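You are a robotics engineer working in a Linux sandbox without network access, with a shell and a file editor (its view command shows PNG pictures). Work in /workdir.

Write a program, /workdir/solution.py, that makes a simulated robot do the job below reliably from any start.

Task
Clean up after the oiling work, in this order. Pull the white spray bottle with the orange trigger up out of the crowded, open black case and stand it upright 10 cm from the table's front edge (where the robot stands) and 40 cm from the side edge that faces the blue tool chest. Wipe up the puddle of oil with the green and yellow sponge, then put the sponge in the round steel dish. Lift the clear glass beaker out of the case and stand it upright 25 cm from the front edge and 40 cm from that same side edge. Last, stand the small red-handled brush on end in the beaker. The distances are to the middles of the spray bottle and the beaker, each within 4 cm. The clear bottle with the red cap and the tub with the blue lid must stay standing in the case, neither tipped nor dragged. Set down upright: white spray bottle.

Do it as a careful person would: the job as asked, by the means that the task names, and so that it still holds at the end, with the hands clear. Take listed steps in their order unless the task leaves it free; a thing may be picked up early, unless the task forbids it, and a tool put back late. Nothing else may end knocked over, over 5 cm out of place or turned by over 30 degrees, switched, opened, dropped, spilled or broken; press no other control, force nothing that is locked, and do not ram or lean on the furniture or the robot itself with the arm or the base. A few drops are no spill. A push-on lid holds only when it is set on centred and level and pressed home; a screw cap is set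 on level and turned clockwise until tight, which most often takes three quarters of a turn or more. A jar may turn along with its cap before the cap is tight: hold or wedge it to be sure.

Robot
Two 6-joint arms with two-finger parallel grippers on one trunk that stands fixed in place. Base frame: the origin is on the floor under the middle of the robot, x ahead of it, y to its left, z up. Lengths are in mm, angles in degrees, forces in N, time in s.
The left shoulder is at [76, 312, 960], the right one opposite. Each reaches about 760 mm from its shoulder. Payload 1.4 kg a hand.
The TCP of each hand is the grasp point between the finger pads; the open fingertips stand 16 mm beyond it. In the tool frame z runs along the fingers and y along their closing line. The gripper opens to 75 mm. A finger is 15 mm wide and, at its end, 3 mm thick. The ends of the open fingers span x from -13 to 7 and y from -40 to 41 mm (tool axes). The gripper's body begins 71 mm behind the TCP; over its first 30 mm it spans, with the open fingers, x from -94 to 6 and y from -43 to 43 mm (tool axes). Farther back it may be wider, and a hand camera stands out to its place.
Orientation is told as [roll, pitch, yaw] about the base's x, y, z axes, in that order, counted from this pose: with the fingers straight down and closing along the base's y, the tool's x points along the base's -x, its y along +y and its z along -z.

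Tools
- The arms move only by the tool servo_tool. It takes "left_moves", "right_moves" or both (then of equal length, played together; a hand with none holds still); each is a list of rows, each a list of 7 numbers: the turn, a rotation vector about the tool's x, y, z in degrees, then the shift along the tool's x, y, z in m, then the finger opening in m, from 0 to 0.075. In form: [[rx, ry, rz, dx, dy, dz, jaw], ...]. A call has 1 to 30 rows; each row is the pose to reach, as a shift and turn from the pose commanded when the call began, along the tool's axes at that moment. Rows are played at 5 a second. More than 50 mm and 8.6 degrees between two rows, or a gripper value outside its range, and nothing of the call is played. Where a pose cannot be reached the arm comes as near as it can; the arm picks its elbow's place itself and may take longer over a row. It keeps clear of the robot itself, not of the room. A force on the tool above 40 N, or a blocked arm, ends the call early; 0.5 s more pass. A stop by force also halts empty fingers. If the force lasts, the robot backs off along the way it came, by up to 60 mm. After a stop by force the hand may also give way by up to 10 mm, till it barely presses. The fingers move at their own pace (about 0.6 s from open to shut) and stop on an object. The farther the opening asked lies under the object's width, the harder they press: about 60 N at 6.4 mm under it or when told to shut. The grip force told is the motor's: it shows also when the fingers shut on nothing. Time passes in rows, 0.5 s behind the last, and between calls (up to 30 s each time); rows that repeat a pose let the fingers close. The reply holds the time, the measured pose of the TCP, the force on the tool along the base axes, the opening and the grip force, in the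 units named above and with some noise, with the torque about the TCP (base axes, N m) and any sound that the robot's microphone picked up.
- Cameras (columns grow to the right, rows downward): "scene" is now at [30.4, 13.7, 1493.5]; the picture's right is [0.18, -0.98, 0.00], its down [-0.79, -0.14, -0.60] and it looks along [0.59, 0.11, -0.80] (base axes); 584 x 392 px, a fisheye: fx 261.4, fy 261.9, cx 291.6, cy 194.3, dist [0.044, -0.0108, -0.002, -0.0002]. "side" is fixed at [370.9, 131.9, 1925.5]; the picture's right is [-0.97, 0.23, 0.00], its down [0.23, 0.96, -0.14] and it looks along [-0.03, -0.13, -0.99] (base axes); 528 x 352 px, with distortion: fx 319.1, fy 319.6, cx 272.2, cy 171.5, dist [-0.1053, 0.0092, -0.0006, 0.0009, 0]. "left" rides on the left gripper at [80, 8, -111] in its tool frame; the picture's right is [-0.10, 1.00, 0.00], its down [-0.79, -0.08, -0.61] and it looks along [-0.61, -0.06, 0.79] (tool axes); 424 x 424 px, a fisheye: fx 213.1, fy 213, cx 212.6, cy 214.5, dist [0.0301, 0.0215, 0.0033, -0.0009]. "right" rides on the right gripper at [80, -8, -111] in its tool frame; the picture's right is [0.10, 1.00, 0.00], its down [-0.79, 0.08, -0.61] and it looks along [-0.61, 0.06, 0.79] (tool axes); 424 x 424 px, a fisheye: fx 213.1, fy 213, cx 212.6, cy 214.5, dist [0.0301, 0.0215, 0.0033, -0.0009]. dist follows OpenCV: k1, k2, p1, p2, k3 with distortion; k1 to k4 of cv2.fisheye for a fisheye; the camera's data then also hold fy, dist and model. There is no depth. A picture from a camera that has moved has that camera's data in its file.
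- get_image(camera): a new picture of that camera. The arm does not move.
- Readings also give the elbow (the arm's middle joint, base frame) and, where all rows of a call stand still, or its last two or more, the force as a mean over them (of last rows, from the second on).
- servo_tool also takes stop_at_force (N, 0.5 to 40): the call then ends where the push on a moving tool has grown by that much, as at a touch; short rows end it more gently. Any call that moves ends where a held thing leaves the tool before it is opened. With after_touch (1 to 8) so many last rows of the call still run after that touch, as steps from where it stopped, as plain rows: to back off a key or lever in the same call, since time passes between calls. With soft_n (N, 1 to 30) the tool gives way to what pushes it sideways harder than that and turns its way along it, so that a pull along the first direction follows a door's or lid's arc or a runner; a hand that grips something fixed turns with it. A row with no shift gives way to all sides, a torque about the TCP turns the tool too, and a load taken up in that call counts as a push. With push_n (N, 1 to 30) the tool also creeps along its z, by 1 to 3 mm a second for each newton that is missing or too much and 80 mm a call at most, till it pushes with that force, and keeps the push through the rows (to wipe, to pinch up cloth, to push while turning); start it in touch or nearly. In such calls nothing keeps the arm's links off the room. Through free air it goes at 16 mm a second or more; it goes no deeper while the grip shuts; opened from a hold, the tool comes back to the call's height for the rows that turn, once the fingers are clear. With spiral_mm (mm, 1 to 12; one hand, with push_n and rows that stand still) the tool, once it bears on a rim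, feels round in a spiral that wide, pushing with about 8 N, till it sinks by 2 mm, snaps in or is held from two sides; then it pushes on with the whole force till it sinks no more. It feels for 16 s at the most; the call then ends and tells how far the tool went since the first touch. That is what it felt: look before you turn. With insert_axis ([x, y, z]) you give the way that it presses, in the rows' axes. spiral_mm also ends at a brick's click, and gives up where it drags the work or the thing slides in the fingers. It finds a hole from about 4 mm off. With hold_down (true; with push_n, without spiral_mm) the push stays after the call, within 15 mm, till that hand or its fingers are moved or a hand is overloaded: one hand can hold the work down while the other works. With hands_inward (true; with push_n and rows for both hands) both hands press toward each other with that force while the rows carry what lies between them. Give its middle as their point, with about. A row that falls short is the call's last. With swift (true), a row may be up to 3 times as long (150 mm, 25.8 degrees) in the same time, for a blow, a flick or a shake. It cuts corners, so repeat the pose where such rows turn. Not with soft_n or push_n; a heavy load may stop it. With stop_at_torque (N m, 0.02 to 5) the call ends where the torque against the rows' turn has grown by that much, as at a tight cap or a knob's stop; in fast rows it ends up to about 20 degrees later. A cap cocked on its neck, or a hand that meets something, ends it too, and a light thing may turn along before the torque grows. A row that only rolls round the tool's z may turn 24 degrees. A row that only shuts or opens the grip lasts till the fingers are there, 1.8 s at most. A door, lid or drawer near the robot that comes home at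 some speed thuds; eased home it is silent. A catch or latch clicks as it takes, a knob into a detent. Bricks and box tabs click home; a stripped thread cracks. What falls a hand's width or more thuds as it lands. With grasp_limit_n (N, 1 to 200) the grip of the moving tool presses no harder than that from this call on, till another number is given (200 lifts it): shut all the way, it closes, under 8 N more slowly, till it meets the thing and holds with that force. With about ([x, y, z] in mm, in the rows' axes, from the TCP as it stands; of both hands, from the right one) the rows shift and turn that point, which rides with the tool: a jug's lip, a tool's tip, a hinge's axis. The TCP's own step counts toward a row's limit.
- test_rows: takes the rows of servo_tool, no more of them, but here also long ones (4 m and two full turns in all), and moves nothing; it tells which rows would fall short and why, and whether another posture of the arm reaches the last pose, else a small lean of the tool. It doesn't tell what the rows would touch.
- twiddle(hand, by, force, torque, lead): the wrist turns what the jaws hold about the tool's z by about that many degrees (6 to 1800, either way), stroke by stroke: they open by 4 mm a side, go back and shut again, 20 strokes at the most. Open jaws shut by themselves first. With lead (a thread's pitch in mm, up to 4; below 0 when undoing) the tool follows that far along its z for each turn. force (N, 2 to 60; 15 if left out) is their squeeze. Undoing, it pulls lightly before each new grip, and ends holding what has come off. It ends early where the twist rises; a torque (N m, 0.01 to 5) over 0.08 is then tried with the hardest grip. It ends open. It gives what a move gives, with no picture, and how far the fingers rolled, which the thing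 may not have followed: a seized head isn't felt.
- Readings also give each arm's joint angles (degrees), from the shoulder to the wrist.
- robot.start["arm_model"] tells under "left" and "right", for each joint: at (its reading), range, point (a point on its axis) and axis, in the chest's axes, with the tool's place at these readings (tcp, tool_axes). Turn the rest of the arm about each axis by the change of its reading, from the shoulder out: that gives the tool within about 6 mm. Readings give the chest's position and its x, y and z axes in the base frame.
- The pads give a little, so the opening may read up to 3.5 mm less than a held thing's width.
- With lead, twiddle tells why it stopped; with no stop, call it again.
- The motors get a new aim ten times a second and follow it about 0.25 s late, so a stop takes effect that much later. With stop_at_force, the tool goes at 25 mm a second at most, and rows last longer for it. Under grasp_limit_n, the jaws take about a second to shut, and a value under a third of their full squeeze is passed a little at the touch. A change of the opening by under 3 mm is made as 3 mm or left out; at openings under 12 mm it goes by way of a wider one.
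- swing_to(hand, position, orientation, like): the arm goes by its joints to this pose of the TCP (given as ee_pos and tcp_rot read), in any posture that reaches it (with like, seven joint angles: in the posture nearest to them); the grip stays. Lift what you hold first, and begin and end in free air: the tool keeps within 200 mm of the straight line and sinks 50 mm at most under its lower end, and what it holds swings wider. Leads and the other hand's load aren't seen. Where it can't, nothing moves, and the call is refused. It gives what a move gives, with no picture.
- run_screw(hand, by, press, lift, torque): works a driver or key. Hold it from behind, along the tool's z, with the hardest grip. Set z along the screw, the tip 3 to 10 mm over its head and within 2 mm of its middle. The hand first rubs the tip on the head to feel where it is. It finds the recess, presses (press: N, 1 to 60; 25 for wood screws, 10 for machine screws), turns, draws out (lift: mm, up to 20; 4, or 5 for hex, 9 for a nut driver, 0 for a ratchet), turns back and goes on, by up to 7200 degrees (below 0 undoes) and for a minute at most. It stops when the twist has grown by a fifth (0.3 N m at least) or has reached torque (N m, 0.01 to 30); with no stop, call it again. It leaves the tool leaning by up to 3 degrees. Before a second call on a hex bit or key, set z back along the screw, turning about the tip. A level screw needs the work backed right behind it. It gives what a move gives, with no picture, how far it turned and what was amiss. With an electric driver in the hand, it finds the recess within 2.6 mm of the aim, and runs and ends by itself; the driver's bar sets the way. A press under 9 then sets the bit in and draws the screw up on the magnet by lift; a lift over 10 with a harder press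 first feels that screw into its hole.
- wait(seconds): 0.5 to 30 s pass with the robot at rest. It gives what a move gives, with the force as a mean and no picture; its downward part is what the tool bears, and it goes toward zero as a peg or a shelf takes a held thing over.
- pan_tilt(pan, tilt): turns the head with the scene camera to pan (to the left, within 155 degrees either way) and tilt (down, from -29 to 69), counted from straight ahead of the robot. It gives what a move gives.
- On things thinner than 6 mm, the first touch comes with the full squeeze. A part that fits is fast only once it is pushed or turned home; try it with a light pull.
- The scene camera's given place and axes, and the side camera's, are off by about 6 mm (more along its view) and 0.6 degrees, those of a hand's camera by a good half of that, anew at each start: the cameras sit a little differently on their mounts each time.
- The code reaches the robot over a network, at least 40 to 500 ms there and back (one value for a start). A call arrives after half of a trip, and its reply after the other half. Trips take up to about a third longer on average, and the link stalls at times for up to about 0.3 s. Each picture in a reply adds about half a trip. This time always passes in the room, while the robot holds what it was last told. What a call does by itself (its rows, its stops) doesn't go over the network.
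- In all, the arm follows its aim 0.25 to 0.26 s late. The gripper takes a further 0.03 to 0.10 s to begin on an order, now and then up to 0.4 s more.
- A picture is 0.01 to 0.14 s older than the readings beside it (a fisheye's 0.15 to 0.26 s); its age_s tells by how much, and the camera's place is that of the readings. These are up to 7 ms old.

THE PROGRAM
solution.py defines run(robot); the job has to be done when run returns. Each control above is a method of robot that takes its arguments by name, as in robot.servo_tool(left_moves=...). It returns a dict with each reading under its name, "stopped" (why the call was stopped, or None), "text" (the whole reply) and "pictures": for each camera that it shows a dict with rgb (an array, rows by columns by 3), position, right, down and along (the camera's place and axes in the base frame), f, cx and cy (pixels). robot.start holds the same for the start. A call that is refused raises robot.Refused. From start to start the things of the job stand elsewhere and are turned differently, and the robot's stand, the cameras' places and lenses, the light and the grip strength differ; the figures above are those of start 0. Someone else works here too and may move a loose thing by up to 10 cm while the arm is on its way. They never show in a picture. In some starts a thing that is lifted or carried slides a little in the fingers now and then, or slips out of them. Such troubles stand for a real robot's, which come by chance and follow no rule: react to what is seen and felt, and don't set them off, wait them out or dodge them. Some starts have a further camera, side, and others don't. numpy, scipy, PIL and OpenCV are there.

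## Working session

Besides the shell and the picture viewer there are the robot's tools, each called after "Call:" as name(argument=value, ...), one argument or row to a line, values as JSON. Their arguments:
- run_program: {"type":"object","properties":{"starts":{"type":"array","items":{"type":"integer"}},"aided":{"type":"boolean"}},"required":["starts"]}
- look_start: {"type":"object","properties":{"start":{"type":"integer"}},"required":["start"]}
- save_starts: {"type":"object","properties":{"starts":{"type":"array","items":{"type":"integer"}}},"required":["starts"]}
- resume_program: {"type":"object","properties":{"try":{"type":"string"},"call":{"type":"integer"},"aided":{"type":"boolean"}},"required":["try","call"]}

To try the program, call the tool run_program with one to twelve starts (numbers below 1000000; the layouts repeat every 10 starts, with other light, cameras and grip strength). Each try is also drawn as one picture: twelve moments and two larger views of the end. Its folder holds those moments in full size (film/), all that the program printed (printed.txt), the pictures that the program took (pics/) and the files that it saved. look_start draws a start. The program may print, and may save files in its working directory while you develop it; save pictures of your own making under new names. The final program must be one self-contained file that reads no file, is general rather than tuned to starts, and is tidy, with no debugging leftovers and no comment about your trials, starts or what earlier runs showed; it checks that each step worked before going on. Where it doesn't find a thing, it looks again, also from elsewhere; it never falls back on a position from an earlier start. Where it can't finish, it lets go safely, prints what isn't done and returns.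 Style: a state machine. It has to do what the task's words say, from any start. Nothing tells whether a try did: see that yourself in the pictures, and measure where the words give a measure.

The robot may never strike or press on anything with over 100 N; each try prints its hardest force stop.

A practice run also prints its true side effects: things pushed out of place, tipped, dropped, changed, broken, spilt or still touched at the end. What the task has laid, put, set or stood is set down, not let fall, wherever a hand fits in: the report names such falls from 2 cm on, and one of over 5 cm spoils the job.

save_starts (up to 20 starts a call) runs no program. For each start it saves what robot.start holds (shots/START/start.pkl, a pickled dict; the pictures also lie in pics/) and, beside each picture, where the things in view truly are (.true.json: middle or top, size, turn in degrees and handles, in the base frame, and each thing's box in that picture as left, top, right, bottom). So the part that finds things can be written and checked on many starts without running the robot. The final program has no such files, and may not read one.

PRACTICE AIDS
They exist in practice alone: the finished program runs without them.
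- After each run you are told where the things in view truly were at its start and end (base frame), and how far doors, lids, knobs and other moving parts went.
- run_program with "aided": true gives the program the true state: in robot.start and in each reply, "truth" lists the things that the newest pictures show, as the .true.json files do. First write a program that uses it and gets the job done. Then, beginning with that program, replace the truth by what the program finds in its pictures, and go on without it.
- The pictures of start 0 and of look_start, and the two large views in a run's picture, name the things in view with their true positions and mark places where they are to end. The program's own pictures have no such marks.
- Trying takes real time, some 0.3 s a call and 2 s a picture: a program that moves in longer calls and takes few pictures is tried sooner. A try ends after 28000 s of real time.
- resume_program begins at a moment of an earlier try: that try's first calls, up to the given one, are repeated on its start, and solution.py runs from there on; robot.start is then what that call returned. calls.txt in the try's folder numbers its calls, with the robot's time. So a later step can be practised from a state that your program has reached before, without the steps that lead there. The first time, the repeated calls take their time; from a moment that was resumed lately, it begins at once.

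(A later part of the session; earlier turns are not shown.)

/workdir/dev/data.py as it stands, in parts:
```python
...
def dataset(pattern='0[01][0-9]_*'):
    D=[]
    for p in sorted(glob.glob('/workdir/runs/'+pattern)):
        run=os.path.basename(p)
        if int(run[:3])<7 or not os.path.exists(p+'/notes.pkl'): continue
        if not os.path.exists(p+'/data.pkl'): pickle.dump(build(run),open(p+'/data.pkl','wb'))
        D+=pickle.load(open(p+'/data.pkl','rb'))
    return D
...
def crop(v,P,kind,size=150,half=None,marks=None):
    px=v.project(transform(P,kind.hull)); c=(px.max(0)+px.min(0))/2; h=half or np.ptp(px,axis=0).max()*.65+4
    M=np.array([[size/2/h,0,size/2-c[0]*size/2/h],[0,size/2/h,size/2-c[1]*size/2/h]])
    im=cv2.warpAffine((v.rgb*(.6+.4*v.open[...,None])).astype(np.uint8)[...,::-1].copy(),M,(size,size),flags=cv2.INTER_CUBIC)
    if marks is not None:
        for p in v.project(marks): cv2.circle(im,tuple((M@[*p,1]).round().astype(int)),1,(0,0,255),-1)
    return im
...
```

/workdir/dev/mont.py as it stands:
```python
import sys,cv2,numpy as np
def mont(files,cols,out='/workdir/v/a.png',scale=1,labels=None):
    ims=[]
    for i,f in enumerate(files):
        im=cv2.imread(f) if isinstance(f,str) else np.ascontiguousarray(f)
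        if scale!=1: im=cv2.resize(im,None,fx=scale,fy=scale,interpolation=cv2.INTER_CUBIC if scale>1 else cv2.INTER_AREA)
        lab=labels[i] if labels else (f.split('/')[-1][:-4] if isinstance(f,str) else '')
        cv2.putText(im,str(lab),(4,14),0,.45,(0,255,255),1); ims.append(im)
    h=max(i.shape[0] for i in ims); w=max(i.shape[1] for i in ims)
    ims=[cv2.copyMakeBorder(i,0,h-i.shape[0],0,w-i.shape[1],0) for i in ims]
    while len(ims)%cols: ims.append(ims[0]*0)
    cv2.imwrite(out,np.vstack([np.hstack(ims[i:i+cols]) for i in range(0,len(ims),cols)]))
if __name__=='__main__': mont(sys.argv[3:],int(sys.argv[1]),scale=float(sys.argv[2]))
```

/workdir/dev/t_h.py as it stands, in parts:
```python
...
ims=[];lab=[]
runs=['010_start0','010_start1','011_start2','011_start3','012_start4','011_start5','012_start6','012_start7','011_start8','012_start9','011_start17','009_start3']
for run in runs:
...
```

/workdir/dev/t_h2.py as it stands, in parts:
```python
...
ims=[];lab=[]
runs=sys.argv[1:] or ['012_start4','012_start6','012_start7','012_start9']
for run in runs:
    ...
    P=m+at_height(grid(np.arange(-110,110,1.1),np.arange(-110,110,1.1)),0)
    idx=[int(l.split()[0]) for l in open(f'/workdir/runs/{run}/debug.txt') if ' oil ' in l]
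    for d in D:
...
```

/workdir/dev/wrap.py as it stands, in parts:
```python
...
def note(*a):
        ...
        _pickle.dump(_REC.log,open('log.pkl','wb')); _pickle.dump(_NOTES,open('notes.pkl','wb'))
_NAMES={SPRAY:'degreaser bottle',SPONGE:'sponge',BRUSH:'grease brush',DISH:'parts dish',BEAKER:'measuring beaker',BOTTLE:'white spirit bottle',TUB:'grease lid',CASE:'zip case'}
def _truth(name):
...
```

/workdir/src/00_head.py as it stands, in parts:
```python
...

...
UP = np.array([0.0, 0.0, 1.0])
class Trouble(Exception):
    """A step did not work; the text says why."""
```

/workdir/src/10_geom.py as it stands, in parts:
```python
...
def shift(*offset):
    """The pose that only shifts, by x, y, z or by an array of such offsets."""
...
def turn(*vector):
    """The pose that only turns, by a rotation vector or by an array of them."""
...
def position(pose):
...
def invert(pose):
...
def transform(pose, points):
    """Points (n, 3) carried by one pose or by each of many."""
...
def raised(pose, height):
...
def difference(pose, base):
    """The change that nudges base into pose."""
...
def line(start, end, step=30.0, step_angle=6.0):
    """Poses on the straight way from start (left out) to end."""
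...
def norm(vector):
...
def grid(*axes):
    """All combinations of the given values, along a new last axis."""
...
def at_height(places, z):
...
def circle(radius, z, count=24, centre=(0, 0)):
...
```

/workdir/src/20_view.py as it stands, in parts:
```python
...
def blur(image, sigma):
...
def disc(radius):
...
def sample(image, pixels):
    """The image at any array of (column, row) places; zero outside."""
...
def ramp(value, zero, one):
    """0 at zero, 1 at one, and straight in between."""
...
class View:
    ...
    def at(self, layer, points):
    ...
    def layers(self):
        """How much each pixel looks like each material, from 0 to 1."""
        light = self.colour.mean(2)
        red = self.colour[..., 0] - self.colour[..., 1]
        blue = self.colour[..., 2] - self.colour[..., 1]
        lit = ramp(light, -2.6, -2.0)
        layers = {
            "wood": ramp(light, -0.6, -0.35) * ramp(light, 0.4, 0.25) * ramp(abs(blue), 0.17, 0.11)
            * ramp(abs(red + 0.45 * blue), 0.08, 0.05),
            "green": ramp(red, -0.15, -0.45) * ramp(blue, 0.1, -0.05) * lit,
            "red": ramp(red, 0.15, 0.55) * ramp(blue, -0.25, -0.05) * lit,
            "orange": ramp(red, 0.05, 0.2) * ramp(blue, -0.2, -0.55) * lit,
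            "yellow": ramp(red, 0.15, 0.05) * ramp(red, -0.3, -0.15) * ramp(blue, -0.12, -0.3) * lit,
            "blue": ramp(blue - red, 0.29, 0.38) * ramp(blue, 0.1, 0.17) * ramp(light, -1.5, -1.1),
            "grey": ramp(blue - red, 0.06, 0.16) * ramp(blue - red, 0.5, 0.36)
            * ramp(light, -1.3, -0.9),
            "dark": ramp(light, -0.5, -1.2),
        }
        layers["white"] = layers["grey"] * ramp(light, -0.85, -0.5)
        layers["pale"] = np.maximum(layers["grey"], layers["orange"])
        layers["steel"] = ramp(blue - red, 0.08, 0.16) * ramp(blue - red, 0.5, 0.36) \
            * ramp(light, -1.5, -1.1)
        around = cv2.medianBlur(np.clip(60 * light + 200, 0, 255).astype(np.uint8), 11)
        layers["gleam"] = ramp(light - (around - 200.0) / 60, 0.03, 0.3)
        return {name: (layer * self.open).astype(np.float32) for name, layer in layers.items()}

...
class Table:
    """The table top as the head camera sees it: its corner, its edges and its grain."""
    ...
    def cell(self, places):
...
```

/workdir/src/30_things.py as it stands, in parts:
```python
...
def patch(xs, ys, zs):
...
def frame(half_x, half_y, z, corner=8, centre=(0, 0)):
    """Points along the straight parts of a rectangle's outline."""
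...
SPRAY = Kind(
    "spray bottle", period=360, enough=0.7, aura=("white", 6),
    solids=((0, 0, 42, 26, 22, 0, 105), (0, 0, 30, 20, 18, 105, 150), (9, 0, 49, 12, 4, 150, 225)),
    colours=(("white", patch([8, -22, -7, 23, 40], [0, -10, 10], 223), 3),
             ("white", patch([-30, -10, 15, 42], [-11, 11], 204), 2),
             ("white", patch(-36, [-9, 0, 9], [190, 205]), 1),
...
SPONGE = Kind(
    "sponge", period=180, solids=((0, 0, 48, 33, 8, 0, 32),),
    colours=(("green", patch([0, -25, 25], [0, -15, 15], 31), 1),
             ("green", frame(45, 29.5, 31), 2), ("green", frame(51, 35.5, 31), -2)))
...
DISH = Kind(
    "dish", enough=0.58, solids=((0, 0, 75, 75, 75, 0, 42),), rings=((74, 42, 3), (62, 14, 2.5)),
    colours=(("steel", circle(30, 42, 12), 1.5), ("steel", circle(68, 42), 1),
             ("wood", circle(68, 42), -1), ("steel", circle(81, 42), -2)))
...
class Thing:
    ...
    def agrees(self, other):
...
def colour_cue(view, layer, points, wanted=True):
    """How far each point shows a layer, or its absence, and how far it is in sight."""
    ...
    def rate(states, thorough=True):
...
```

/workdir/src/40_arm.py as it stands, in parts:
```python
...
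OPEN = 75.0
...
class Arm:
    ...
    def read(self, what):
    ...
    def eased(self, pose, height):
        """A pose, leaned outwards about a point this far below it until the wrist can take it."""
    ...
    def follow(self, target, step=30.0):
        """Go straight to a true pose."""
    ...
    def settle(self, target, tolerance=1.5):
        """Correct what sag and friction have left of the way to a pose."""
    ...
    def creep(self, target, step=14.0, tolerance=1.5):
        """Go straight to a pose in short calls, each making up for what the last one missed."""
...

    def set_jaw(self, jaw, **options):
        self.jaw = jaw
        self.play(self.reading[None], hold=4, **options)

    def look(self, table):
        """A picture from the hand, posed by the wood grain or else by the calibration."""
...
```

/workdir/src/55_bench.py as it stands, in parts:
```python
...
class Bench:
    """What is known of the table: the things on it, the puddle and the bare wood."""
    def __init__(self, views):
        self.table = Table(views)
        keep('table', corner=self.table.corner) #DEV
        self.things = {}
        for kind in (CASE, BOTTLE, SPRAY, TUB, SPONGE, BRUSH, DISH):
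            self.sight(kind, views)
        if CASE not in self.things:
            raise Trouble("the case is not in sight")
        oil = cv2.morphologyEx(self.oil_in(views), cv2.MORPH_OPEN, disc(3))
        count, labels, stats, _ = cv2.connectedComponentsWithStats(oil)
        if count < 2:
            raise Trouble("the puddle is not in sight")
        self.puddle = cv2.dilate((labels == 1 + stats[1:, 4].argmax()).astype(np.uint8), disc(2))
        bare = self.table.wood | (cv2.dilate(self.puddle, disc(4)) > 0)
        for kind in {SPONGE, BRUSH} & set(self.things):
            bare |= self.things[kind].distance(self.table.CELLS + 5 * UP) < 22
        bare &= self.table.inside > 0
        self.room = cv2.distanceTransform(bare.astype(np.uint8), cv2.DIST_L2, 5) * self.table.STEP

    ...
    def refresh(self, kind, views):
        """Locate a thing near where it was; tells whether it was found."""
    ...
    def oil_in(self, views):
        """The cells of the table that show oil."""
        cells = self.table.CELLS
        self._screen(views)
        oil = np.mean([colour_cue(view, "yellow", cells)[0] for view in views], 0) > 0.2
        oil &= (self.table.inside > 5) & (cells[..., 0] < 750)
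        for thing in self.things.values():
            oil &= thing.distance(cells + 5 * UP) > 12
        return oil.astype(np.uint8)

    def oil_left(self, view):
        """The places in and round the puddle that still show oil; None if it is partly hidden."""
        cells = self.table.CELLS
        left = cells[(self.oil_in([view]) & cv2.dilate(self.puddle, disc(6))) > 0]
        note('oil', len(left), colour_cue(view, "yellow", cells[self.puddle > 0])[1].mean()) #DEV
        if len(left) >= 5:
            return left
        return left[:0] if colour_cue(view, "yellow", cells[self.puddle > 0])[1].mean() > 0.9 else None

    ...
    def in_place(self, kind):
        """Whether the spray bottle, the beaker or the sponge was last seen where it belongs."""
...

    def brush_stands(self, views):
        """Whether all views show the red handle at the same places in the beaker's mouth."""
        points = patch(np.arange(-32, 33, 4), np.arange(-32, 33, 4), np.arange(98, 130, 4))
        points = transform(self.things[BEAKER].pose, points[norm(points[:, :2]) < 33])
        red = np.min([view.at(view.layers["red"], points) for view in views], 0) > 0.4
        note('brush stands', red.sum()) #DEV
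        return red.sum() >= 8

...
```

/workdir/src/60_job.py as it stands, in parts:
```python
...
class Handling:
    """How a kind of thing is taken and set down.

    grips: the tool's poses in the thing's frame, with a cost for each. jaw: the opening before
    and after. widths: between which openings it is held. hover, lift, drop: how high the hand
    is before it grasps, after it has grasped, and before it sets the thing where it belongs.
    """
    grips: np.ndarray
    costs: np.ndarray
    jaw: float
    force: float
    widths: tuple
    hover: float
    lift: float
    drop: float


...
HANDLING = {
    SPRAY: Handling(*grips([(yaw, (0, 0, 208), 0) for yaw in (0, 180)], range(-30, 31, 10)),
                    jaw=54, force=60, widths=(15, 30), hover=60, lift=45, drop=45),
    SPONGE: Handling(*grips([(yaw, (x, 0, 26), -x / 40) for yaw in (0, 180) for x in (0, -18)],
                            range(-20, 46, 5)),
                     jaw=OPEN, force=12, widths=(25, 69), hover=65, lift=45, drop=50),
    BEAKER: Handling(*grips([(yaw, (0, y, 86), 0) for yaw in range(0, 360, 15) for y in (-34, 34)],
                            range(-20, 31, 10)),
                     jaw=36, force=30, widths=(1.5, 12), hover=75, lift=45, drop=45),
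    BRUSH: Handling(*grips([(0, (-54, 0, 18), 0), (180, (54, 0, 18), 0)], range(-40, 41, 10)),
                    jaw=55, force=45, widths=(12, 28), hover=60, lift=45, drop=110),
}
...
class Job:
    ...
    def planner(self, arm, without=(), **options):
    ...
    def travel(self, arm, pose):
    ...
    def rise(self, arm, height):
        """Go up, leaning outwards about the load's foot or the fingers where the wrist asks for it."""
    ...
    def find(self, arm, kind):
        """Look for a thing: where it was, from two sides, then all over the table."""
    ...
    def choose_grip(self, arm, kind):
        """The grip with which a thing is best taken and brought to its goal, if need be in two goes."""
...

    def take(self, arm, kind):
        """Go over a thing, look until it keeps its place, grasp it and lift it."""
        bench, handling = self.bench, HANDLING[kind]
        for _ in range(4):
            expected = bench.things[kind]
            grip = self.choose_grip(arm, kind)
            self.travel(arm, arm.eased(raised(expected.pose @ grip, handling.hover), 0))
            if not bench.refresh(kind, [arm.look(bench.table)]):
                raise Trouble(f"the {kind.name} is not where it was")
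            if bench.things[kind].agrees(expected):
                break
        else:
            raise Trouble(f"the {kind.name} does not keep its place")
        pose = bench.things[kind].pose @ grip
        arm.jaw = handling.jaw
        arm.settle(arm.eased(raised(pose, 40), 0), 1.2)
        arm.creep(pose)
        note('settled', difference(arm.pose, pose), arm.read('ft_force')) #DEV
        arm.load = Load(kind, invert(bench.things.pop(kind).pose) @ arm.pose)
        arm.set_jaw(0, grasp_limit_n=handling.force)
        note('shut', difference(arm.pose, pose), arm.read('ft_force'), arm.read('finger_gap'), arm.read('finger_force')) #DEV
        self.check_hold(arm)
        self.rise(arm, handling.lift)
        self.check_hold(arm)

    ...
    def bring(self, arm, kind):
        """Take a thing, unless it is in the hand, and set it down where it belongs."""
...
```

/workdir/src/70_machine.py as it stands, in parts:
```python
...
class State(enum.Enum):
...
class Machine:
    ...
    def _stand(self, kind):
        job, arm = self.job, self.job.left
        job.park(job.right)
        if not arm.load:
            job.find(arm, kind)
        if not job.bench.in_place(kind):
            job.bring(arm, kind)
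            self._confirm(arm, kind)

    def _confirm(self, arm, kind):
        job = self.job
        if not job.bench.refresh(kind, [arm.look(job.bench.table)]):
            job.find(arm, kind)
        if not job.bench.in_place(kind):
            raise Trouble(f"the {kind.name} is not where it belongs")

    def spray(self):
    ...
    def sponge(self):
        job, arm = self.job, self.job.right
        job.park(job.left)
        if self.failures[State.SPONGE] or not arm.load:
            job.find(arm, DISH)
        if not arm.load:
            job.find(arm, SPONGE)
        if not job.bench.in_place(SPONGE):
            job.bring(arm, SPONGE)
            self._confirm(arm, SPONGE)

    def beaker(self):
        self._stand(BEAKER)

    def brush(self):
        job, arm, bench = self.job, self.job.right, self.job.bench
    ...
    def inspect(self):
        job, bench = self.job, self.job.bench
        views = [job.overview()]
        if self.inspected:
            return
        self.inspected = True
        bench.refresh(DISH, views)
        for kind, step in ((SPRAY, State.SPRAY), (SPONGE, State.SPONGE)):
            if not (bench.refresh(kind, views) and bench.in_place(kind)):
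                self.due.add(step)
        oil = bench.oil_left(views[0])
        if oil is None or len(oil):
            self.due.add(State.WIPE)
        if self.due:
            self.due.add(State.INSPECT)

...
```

View /workdir/v/a.png

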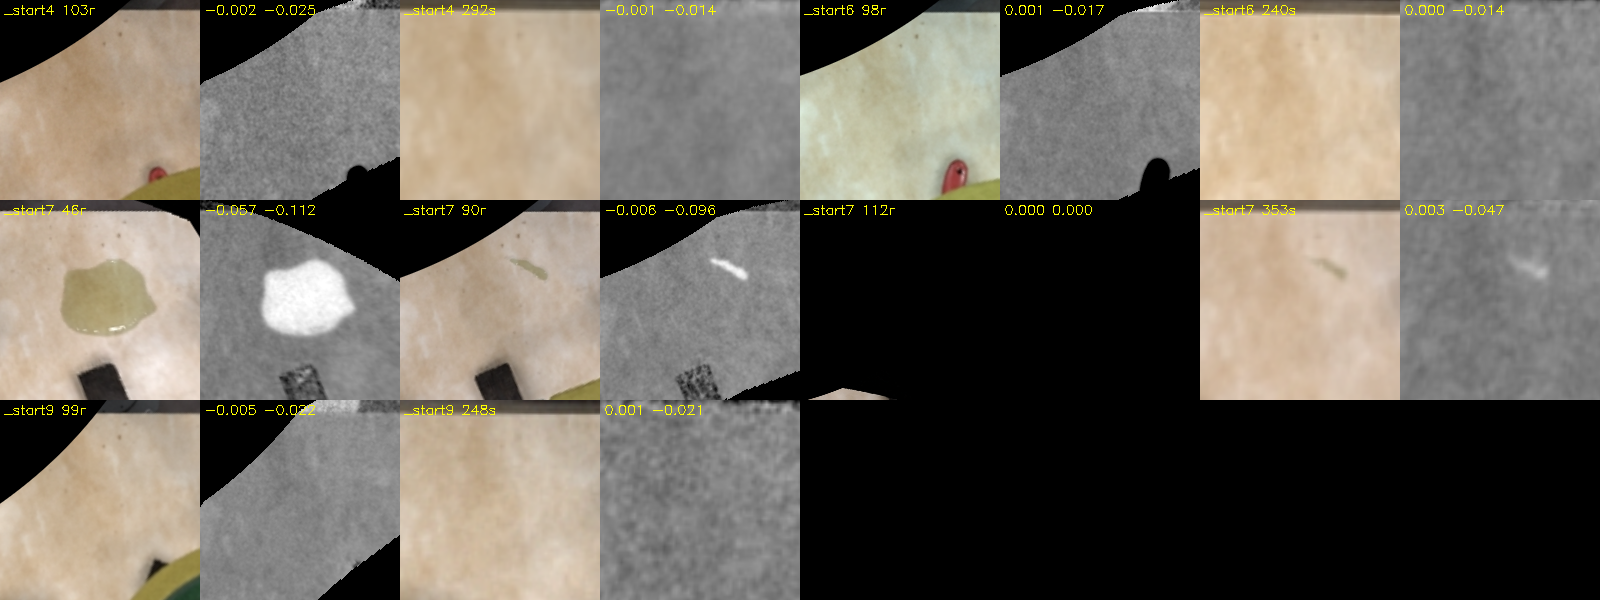

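```bash
cd /workdir; python3 - <<'E'
import re
def sub(f,a,b,n=1):
    s=open(f).read(); assert s.count(a)>=1,(f,a); 
    if n==1: assert s.count(a)==1,(f,a,s.count(a))
    open(f,'w').write(s.replace(a,b))
V='src/20_view.py'; B='src/55_bench.py'; J='src/60_job.py'; A='src/40_arm.py'; M='src/70_machine.py'
sub(V,'''        lit = ramp(light, -2.6, -2.0)
        layers = {
            "wood": ramp(light, -0.6, -0.35) * ramp(light, 0.4, 0.25) * ramp(abs(blue), 0.17, 0.11)
            * ramp(abs(red + 0.45 * blue), 0.08, 0.05),
''','''        # The wood's grain cancels out in this mix.
        tinge = red + 0.45 * blue
        lit = ramp(light, -2.6, -2.0)
        layers = {
            "wood": ramp(light, -0.6, -0.35) * ramp(light, 0.4, 0.25) * ramp(abs(blue), 0.17, 0.11)
            * ramp(abs(tinge), 0.08, 0.05),
''')
sub(V,'''            "yellow": ramp(red, 0.15, 0.05) * ramp(red, -0.3, -0.15) * ramp(blue, -0.12, -0.3) * lit,
''','''            "foam": ramp(tinge, -0.17, -0.27) * ramp(blue, 0.1, -0.05) * lit,
''')
sub(V,'''        layers["white"] = layers["grey"]''','''        layers["oil"] = ramp(tinge, -0.025, -0.07) * ramp(blue, 0.03, -0.03) * ramp(light, -0.8, -0.6) \\
            * (1 - cv2.dilate(layers["foam"], disc(4)))
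        layers["white"] = layers["grey"]''')
sub(B,'''        oil = np.mean([colour_cue(view, "yellow", cells)[0] for view in views], 0) > 0.2
''','''        oil = blur(np.mean([colour_cue(view, "oil", cells)[0] for view in views], 0), 0.6) > 0.4
''')
sub(B,'"yellow"','"oil"',2)
sub(B,'''        self.puddle = cv2.dilate((labels == 1 + stats[1:, 4].argmax()).astype(np.uint8), disc(2))
        bare = self.table.wood | (cv2.dilate(self.puddle, disc(4)) > 0)''','''        self.puddle = (labels == 1 + stats[1:, 4].argmax()).astype(np.uint8)
        bare = self.table.wood | (cv2.dilate(self.puddle, disc(5)) > 0)''')
sub(B,'cv2.dilate(self.puddle, disc(6))','cv2.dilate(self.puddle, disc(7))')
sub(B,'''    def brush_stands(self, views):''','''    def sponge_in_dish(self, view):
        """Whether the sponge shows in the dish's mouth, whichever way up it lies."""
        points = patch(np.arange(-60, 61, 5), np.arange(-60, 61, 5), 44)
        points = transform(self.things[DISH].pose, points[norm(points[:, :2]) < 60])
        note('sponge in dish', view.at(view.layers["foam"], points).mean().round(2)) #DEV
        return view.at(view.layers["foam"], points).mean() > 0.25

    def brush_stands(self, views):''')
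sub(A,'''    def set_jaw(self''','''    def descend(self, target):
        """Creep to a pose with open fingers, but back off if they land on something."""
        for pose in [*line(self.pose, target, 14), target]:
            self.follow(pose, step=8)
            miss = position(pose) - position(self.pose)
            if norm(miss) > (9 if pose is target else 20):
                self.follow(shift(-2 * miss) @ self.pose)
                raise Trouble(f"the {self.name} hand is held back")
        self.settle(target)

    def set_jaw(self''')
sub(J,'''    and after. widths: between which openings it is held. hover, lift, drop: how high the hand
    is before it grasps, after it has grasped, and before it sets the thing where it belongs.
''','''    and after. widths: between which openings it is held. hover, near: from how high over the
    grip the hand takes its first and its last look. lift, drop: how high it is after it has
    grasped, and before it sets the thing where it belongs.
''')
sub(J,'''    hover: float
''','''    hover: float
    near: float
''')
sub(J,'widths=(15, 30), hover=60,','widths=(15, 30), hover=65, near=42,')
sub(J,'widths=(25, 69), hover=65,','widths=(20, 69), hover=70, near=34,')
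sub(J,'widths=(1.5, 12), hover=75,','widths=(1.5, 12), hover=75, near=36,')
sub(J,'widths=(12, 28), hover=60,','widths=(12, 28), hover=60, near=24,')
s=open(J).read()
a=s.index('    def take(self, arm, kind):'); b=s.index("        note('settled'")
s=s[:a]+'''    def keeps_place(self, arm, kind):
        """Look at a thing under the hand; tells whether it is still where it was."""
        bench, expected = self.bench, self.bench.things[kind]
        if not bench.refresh(kind, [arm.look(bench.table)]):
            raise Trouble(f"the {kind.name} is not where it was")
        return bench.things[kind].agrees(expected)

    def approach(self, arm, kind):
        """Bring the open fingers just over a thing, following it if it moves; gives their grip."""
        things, handling = self.bench.things, HANDLING[kind]
        for _ in range(4):
            grip = self.choose_grip(arm, kind)
            self.travel(arm, arm.eased(raised(things[kind].pose @ grip, handling.hover), 0))
            if self.keeps_place(arm, kind):
                arm.jaw = handling.jaw
                arm.creep(arm.eased(raised(things[kind].pose @ grip, handling.near), 0), 20, 2)
                if self.keeps_place(arm, kind):
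                    return grip
                self.rise(arm, handling.hover - handling.near)
        raise Trouble(f"the {kind.name} does not keep its place")

    def straddle(self, arm, grip):
        """Get the fingers round the sponge, which is nearly as wide as they open.

        One finger goes down first, well outside it, and nudges it so that the other has room.
        """
        sponge, ways = self.bench.things[SPONGE], []
        pose = sponge.pose @ grip
        for side in (-1, 1):
            outwards = side * pose[:3, 1]
            tip = transform(pose, [[0, side * OPEN / 2, 16]])[0]
            rolled = shift(tip) @ turn(17 * np.cross(UP, outwards)) @ shift(-tip) @ pose
            ways.append([shift(across * outwards + up * UP) @ base for base, across, up in (
                (rolled, 6, 32), (rolled, 6, 8), (rolled, -8.5, 8), (pose, -7, 4), (pose, -4, 0))])
        costs = self.planner(arm, (SPONGE,)).rate(np.array(ways)).sum(1)
        note('straddle', costs) #DEV
        if np.isfinite(costs).any():
            *way, last = ways[costs.argmin()]
            for waypoint in way:
                arm.creep(waypoint, tolerance=2)
                note('  at', difference(arm.pose, waypoint)) #DEV
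            self.bench.things[SPONGE] = replace(sponge, pose=last @ invert(grip))

    def take(self, arm, kind):
        """Grasp a thing and lift it."""
        bench, handling = self.bench, HANDLING[kind]
        grip = self.approach(arm, kind)
        if kind is SPONGE:
            self.straddle(arm, grip)
        else:
            arm.settle(arm.eased(raised(bench.things[kind].pose @ grip, handling.near), 0), 1.2)
        pose = bench.things[kind].pose @ grip
        arm.descend(pose)
'''+s[b:]
open(J,'w').write(s)
sub(M,'''        if not job.bench.in_place(kind):
            job.bring(arm, kind)
            self._confirm(arm, kind)

    def _confirm(self, arm, kind):
        job = self.job
        if not job.bench.refresh(kind, [arm.look(job.bench.table)]):
            job.find(arm, kind)
        if not job.bench.in_place(kind):
            raise Trouble(f"the {kind.name} is not where it belongs")
''','''        if not job.bench.in_place(kind):
            job.bring(arm, kind)
            if not job.bench.refresh(kind, [arm.look(job.bench.table)]):
                job.find(arm, kind)
        if not job.bench.in_place(kind):
            raise Trouble(f"the {kind.name} is not where it belongs")
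''')
sub(M,'''        if self.failures[State.SPONGE] or not arm.load:
            job.find(arm, DISH)
        if not arm.load:
            job.find(arm, SPONGE)
        if not job.bench.in_place(SPONGE):
            job.bring(arm, SPONGE)
            self._confirm(arm, SPONGE)
''','''        if self.failures[State.SPONGE] or not arm.load:
            job.find(arm, DISH)
        if not arm.load:
            if job.bench.sponge_in_dish(arm.look(job.bench.table)):
                return
            job.find(arm, SPONGE)
        job.bring(arm, SPONGE)
        view = arm.look(job.bench.table)
        job.bench.refresh(SPONGE, [view])
        if not job.bench.sponge_in_dish(view):
            raise Trouble("the sponge is not in the dish")
''')
sub(M,'''        for kind, step in ((SPRAY, State.SPRAY), (SPONGE, State.SPONGE)):
            if not (bench.refresh(kind, views) and bench.in_place(kind)):
                self.due.add(step)
''','''        if not (bench.refresh(SPRAY, views) and bench.in_place(SPRAY)):
            self.due.add(State.SPRAY)
        if not bench.sponge_in_dish(views[0]):
            self.due.add(State.SPONGE)
''')
E
grep -n yellow src/*.py; ./build.sh dev/wrap.py; cd dev; export OMP_NUM_THREADS=1 OPENBLAS_NUM_THREADS=1; cat > t_h3.py <<'E'
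from data import *
ims=[];lab=[]
runs=['010_start0','010_start1','011_start2','011_start3','012_start4','011_start5','012_start6','012_start7','011_start8','012_start9','011_start17','009_start3']
for run in runs:
    D=dataset(run); B=Bench([view(d) for d in D[:2]])
    c=Table.CELLS; m=c[B.puddle>0].mean(0); P=m+at_height(grid(np.arange(-80,80,1.1),np.arange(-80,80,1.1)),0)
    v=view(D[0]); im=v.at(v.rgb,P).astype(np.uint8)[...,::-1].copy(); k=(sample(B.puddle,B.table.cell(P))>.5).astype(np.uint8); im[(k-cv2.erode(k,disc(1)))>0]=(0,0,255); ims.append(im); lab.append(run[-7:])
    idx=[int(l.split()[0]) for l in open(f'/workdir/runs/{run}/debug.txt') if ' oil ' in l]
    out=[]
    for d in D:
        if d['i'] in idx:
            o=B.oil_left(view(d)); out.append((d['i'],d['cam'][0],None if o is None else len(o)))
    s=[]
    for d in D:
        P,_=d['states']['sponge']; Q,_=d['states']['parts dish']
        if P[2,3]<790 and DISH in B.things:
            v=view(d); pts=transform(B.things[DISH].pose,circle(40,44))
            if v.at(v.open,pts).mean()>.7 and (norm(position(P)[:2]-position(Q)[:2])<60 or d['i']<9):
                pts=patch(np.arange(-60, 61, 5), np.arange(-60, 61, 5), 44); pts=transform(B.things[DISH].pose,pts[norm(pts[:,:2])<60]); s.append('%d%s:%.2f'%(d['i'],d['cam'][0],v.at(v.layers['foam'],pts).mean()))
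    print(run,B.puddle.sum(),out,' '.join(s))
mont(ims,6,labels=lab)
E
python3 t_h3.py
```

```text
1862 solution.pyTraceback (most recent call last):
  File "/workdir/dev/t_h3.py", line 5, in <module>
    D=dataset(run); B=Bench([view(d) for d in D[:2]])
                      ~~~~~^^^^^^^^^^^^^^^^^^^^^^^^^^
  File "sol", line 1099, in __init__
  File "sol", line 1143, in sight
NameError: name '_error' is not defined. Did you mean: 'OSError'?
```

View /workdir/v/a.png

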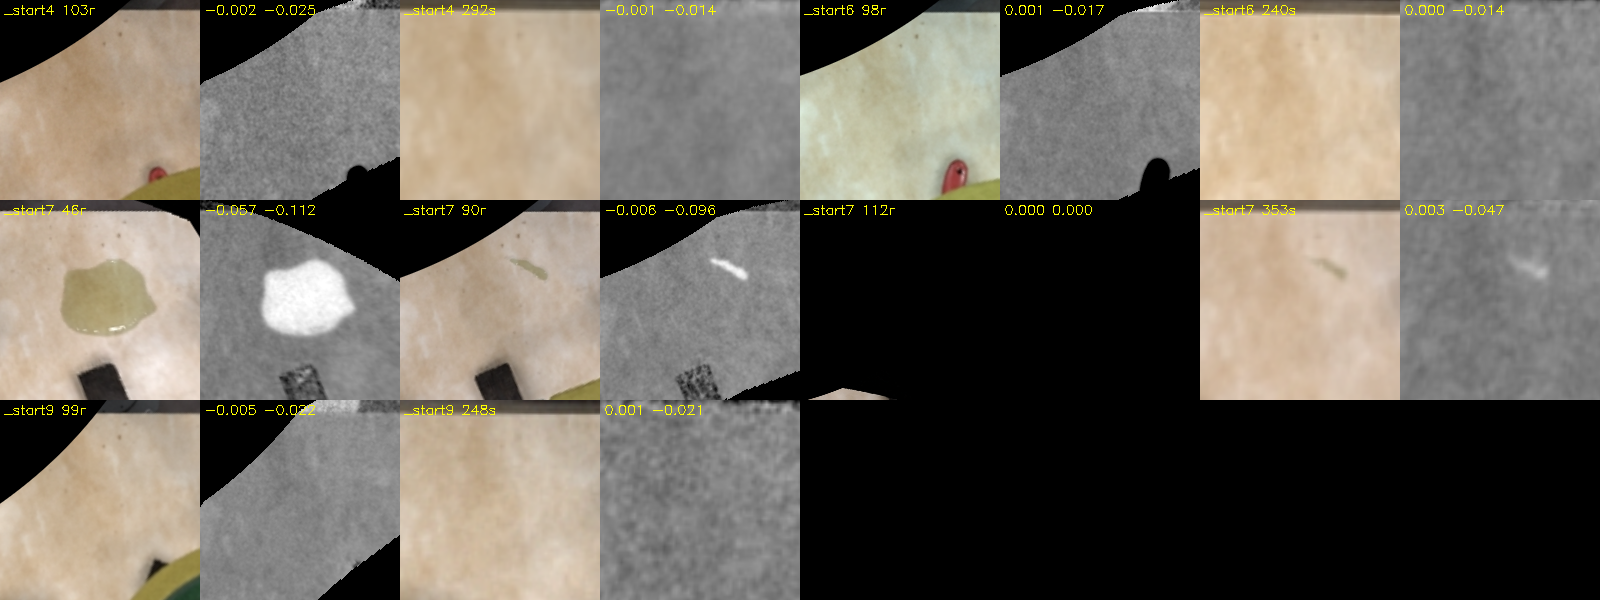

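```bash
cd /workdir/dev; export OMP_NUM_THREADS=1 OPENBLAS_NUM_THREADS=1; echo 'def _error(*a): return None' >> lib.py; python3 t_h3.py
```

```text
010_start0 726 [] 6s:0.00 7s:0.00 115r:0.57 117s:0.63 120l:0.59 122l:0.35 152s:0.63 203s:0.63
010_start1 691 [] 6s:0.00 7s:0.00 124r:0.64 126s:0.65 129l:0.59 168l:0.40 170s:0.65 189r:0.36 217s:0.65
011_start2 720 [] 6s:0.00 7s:0.00 116r:0.58 119s:0.62 121l:0.59 159s:0.62 209s:0.61
011_start3 727 [] 6s:0.00 7s:0.00 119r:0.59 121s:0.65 123l:0.00 139s:0.64
012_start4 705 [(103, 'r', 0), (292, 's', 0)] 6s:0.00 7s:0.00 122r:0.64 126l:0.68 154l:0.54 159r:0.61 215r:0.65 265l:0.60 266s:0.63 287s:0.62 290l:0.67 292s:0.62
011_start5 929 [] 6s:0.00 7s:0.00 117r:0.61 119s:0.63 122l:0.65 140l:0.40 158s:0.62 161s:0.50
012_start6 980 [(98, 'r', 0), (240, 's', 0)] 6s:0.00 7s:0.00 119r:0.42 123l:0.54 161r:0.59 214l:0.38 215s:0.58 235s:0.62 240s:0.62
012_start7 951 [(90, 'r', 61), (353, 's', 8)] 6s:0.00 7s:0.00 112r:0.42 114r:0.29 117r:0.34 119s:0.10 122r:0.21 126r:0.28 132r:0.38 135r:0.25 138r:0.30 140s:0.10 143r:0.20 146r:0.32 152r:0.26 155r:0.38 158r:0.25 160s:0.09 164r:0.24 167r:0.27 174r:0.25 177r:0.26 179r:0.31 181s:0.09 184r:0.22 187r:0.27 195r:0.38 197r:0.25 200r:0.31 202s:0.09 205r:0.24 208r:0.27 214r:0.31 218r:0.30 223r:0.56 227l:0.35 265r:0.32 323l:0.34 324s:0.19 346s:0.10 351l:0.27 353s:0.11 356r:0.25 359r:0.25 364r:0.29 366s:0.11 368r:0.20 371r:0.28
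011_start8 649 [] 6s:0.00 7s:0.00 122r:0.59 124s:0.63 128l:0.64 131l:0.43 161l:0.36 164s:0.63 168s:0.38
012_start9 994 [(99, 'r', 0), (248, 's', 0)] 6s:0.00 7s:0.00 120r:0.59 124l:0.65 127l:0.50 161r:0.60 164r:0.42 181r:0.27 217l:0.62 218s:0.61 243s:0.62 246l:0.65 248s:0.62
011_start17 983 [] 6s:0.00 7s:0.00
009_start3 732 [(10, 'r', 723)] 6s:0.00 7s:0.00 102r:0.58 104s:0.63
```

View /workdir/v/a.png

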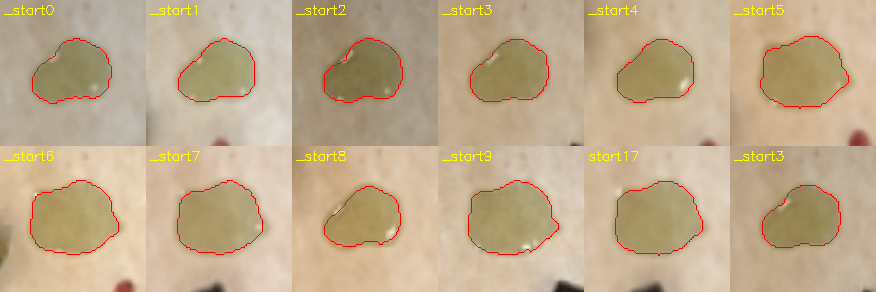

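```bash
cd /workdir/dev; export OMP_NUM_THREADS=1 OPENBLAS_NUM_THREADS=1; cat > t_i.py <<'E'
from data import *
D=dataset('012_start7'); ims=[];lab=[]
for d in D:
    if d['i'] in (112,114,119,122,223,353):
        v=view(d); P=d['states']['parts dish'][0]; ims.append(crop(v,P,DISH,200)); lab.append('%d%s'%(d['i'],d['cam'][0]))
        v.rgb=np.dstack([v.layers['foam']*255]*3); ims.append(crop(v,P,DISH,200)); lab.append('')
print(D[-1]['raw']['sponge'],D[-1]['raw']['parts dish'])
mont(ims,6,labels=lab)
E
python3 t_i.py
```

```text
{'name': 'sponge', 'centre': [653.0, -266.0, 786.0], 'corners': [[700.0, -253.0, 767.0], [608.0, -248.0, 768.0], [606.0, -279.0, 806.0], [699.0, -284.0, 805.0]], 'top_z': 819.0} {'name': 'parts dish', 'centre': [654.0, -268.0, 761.0], 'size': [150.0, 146.0, 42.0], 'yaw': 106.0, 'tilt': 0, 'foot_top_z': [740.0, 782.0]}
```

View /workdir/v/a.png

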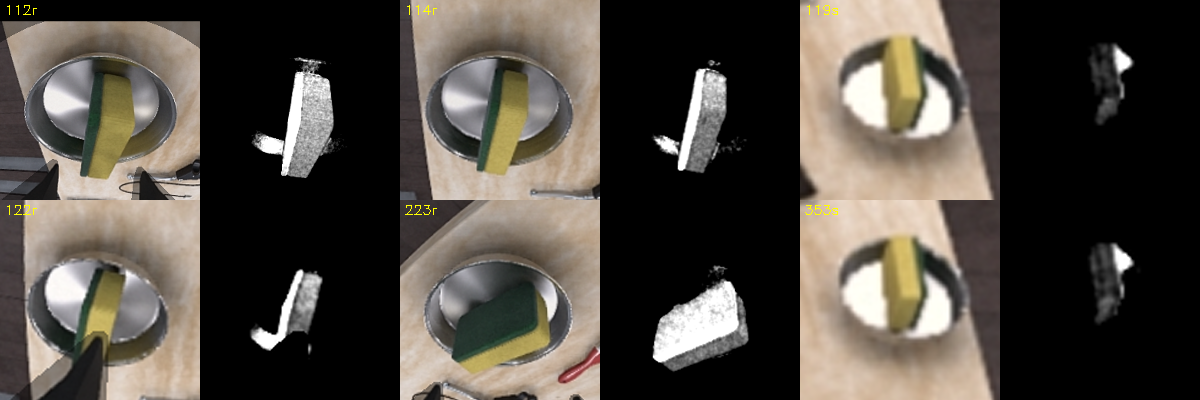

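```bash
cd /workdir/dev; export OMP_NUM_THREADS=1 OPENBLAS_NUM_THREADS=1; cat > t_j.py <<'E'
from data import *
np.set_printoptions(precision=2)
for run in ['010_start0','011_start2','012_start4','012_start6','012_start7','011_start8','012_start9']:
    D=dataset(run); B=Bench([view(d) for d in D[:2]]); oil=Table.CELLS[cv2.erode(B.puddle,disc(3))>0]
    for d in [D[0]]+[d for d in D if d['cam']=='right'][:2]:
        v=view(d); c=v.colour; F=np.dstack([c.mean(2),c[...,0]-c[...,1],c[...,2]-c[...,1]]); F=np.dstack([F,F[...,1]+.45*F[...,2]])
        P=d['states']['sponge'][0]; pts=transform(P,frame(47,32,11)); cam=position(v.pose); n=pts-position(P); n[:,2]=0; loc=transform(invert(P),cam[None])[0]
        f=frame(47,32,11); k=((abs(f[:,0])==47)&(np.sign(f[:,0])*loc[0]>120))|((abs(f[:,1])==32)&(np.sign(f[:,1])*loc[1]>120)); k&=v.at(v.open,pts)>.9
        o=v.at(F,oil)[v.at(v.open,oil)>.9]
        print(run[-6:],d['cam'][0],'foam',np.median(v.at(F,pts[k]),0) if k.any() else None,'oil',np.median(o,0) if len(o) else None, np.percentile(o[:,2:],1,axis=0) if len(o) else None)
E
python3 t_j.py
```

```text
start0 s foam [-0.6   0.02 -0.29 -0.14] oil [-0.34  0.01 -0.27 -0.11] [-0.31 -0.13]
start0 r foam None oil [-0.27 -0.01 -0.25 -0.12] [-0.29 -0.14]
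start0 r foam [-0.44  0.   -0.51 -0.23] oil [-0.31  0.   -0.24 -0.1 ] [-0.28 -0.12]
start2 s foam [-0.78  0.04 -0.44 -0.15] oil [-0.4   0.02 -0.29 -0.11] [-0.33 -0.13]
start2 r foam None oil [-0.3   0.   -0.26 -0.12] [-0.3  -0.13]
start2 r foam None oil [-0.22 -0.02 -0.22 -0.12] [-0.25 -0.13]
start4 s foam [-0.73  0.01 -0.33 -0.12] oil [-0.36  0.02 -0.29 -0.11] [-0.33 -0.13]
start4 r foam None oil [-0.3   0.01 -0.29 -0.11] [-0.32 -0.13]
start4 r foam None oil [-0.3   0.01 -0.29 -0.12] [-0.35 -0.15]
start6 s foam [-0.71  0.06 -0.46 -0.15] oil [-0.35  0.01 -0.26 -0.1 ] [-0.3  -0.11]
start6 r foam None oil [-0.29 -0.   -0.23 -0.1 ] [-0.28 -0.12]
start6 r foam [-0.67  0.06 -0.56 -0.19] oil [-0.27 -0.01 -0.23 -0.11] [-0.25 -0.12]
start7 s foam [-0.63  0.06 -0.43 -0.13] oil [-0.35  0.02 -0.24 -0.09] [-0.28 -0.11]
start7 r foam None oil [-0.23 -0.01 -0.21 -0.1 ] [-0.27 -0.11]
start7 r foam [-0.53  0.05 -0.55 -0.2 ] oil None None
start8 s foam [-0.74  0.04 -0.36 -0.13] oil [-0.37  0.03 -0.29 -0.1 ] [-0.33 -0.11]
start8 r foam None oil [-0.3   0.01 -0.28 -0.12] [-0.33 -0.14]
start8 r foam [-0.65  0.06 -0.55 -0.19] oil None None
start9 s foam [-0.78  0.06 -0.49 -0.16] oil [-0.34  0.01 -0.24 -0.1 ] [-0.29 -0.12]
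start9 r foam None oil [-0.29 -0.   -0.24 -0.11] [-0.27 -0.12]
start9 r foam None oil [-0.3   0.01 -0.25 -0.1 ] [-0.29 -0.12]
```

```bash
cd /workdir; cat > dev/sub.py <<'E'
def sub(f,a,b,n=1):
    s=open(f).read(); assert s.count(a)>=1,(f,a)
    if n==1: assert s.count(a)==1,(f,a,s.count(a))
    open(f,'w').write(s.replace(a,b))
def between(f,a,b,new):
    s=open(f).read(); i=s.index(a); j=s.index(b,i) if b else len(s); open(f,'w').write(s[:i]+new+s[j:])
H='src/00_head.py'; G='src/10_geom.py'; V='src/20_view.py'; T='src/30_things.py'; A='src/40_arm.py'; P='src/50_plan.py'; B='src/55_bench.py'; J='src/60_job.py'; M='src/70_machine.py'
E
PYTHONPATH=dev python3 - <<'E'
from sub import *
sub(V,'ramp(tinge, -0.17, -0.27) * ramp(blue, 0.1, -0.05) * lit','ramp(red + 0.75 * blue, -0.25, -0.31) * ramp(blue, 0.1, -0.05) * lit')
sub(V,'''* (1 - cv2.dilate(layers["foam"], disc(4)))''','''* (1 - cv2.dilate(blur(layers["foam"], 1.0), disc(4)))''')
sub(B,'points).mean() > 0.25','points).mean() > 0.15')
E
./build.sh dev/wrap.py; cd dev; export OMP_NUM_THREADS=1 OPENBLAS_NUM_THREADS=1; python3 t_h3.py | cut -c1-260
```

```text
1862 solution.py
010_start0 726 [] 6s:0.00 7s:0.00 115r:0.60 117s:0.65 120l:0.59 122l:0.22 152s:0.64 203s:0.64
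010_start1 691 [] 6s:0.00 7s:0.00 124r:0.70 126s:0.69 129l:0.59 168l:0.33 170s:0.69 189r:0.25 217s:0.70
011_start2 720 [] 6s:0.00 7s:0.00 116r:0.61 119s:0.65 121l:0.59 159s:0.65 209s:0.65
011_start3 727 [] 6s:0.00 7s:0.00 119r:0.63 121s:0.68 123l:0.00 139s:0.69
012_start4 705 [(103, 'r', 0), (292, 's', 0)] 6s:0.00 7s:0.00 122r:0.72 126l:0.74 154l:0.57 159r:0.62 215r:0.71 265l:0.64 266s:0.65 287s:0.64 290l:0.75 292s:0.64
011_start5 929 [] 6s:0.00 7s:0.00 117r:0.67 119s:0.66 122l:0.67 140l:0.28 158s:0.66 161s:0.54
012_start6 980 [(98, 'r', 0), (240, 's', 0)] 6s:0.00 7s:0.00 119r:0.38 123l:0.54 161r:0.60 214l:0.38 215s:0.58 235s:0.62 240s:0.62
012_start7 951 [(90, 'r', 61), (353, 's', 8)] 6s:0.00 7s:0.00 112r:0.56 114r:0.46 117r:0.75 119s:0.37 122r:0.29 126r:0.47 132r:0.51 135r:0.38 138r:0.52 140s:0.36 143r:0.39 146r:0.68 152r:0.43 155r:0.51 158r:0.43 160s:0.36 164r:0.38 167r:0.52 174r:0.40 177r:0.4
011_start8 649 [] 6s:0.00 7s:0.00 122r:0.62 124s:0.69 128l:0.67 131l:0.33 161l:0.26 164s:0.69 168s:0.46
012_start9 994 [(99, 'r', 0), (248, 's', 0)] 6s:0.00 7s:0.00 120r:0.65 124l:0.71 127l:0.52 161r:0.67 164r:0.39 181r:0.20 217l:0.67 218s:0.63 243s:0.63 246l:0.70 248s:0.63
011_start17 983 [] 6s:0.00 7s:0.00
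009_start3 732 [(10, 'r', 723)] 6s:0.00 7s:0.00 102r:0.61 104s:0.66
```

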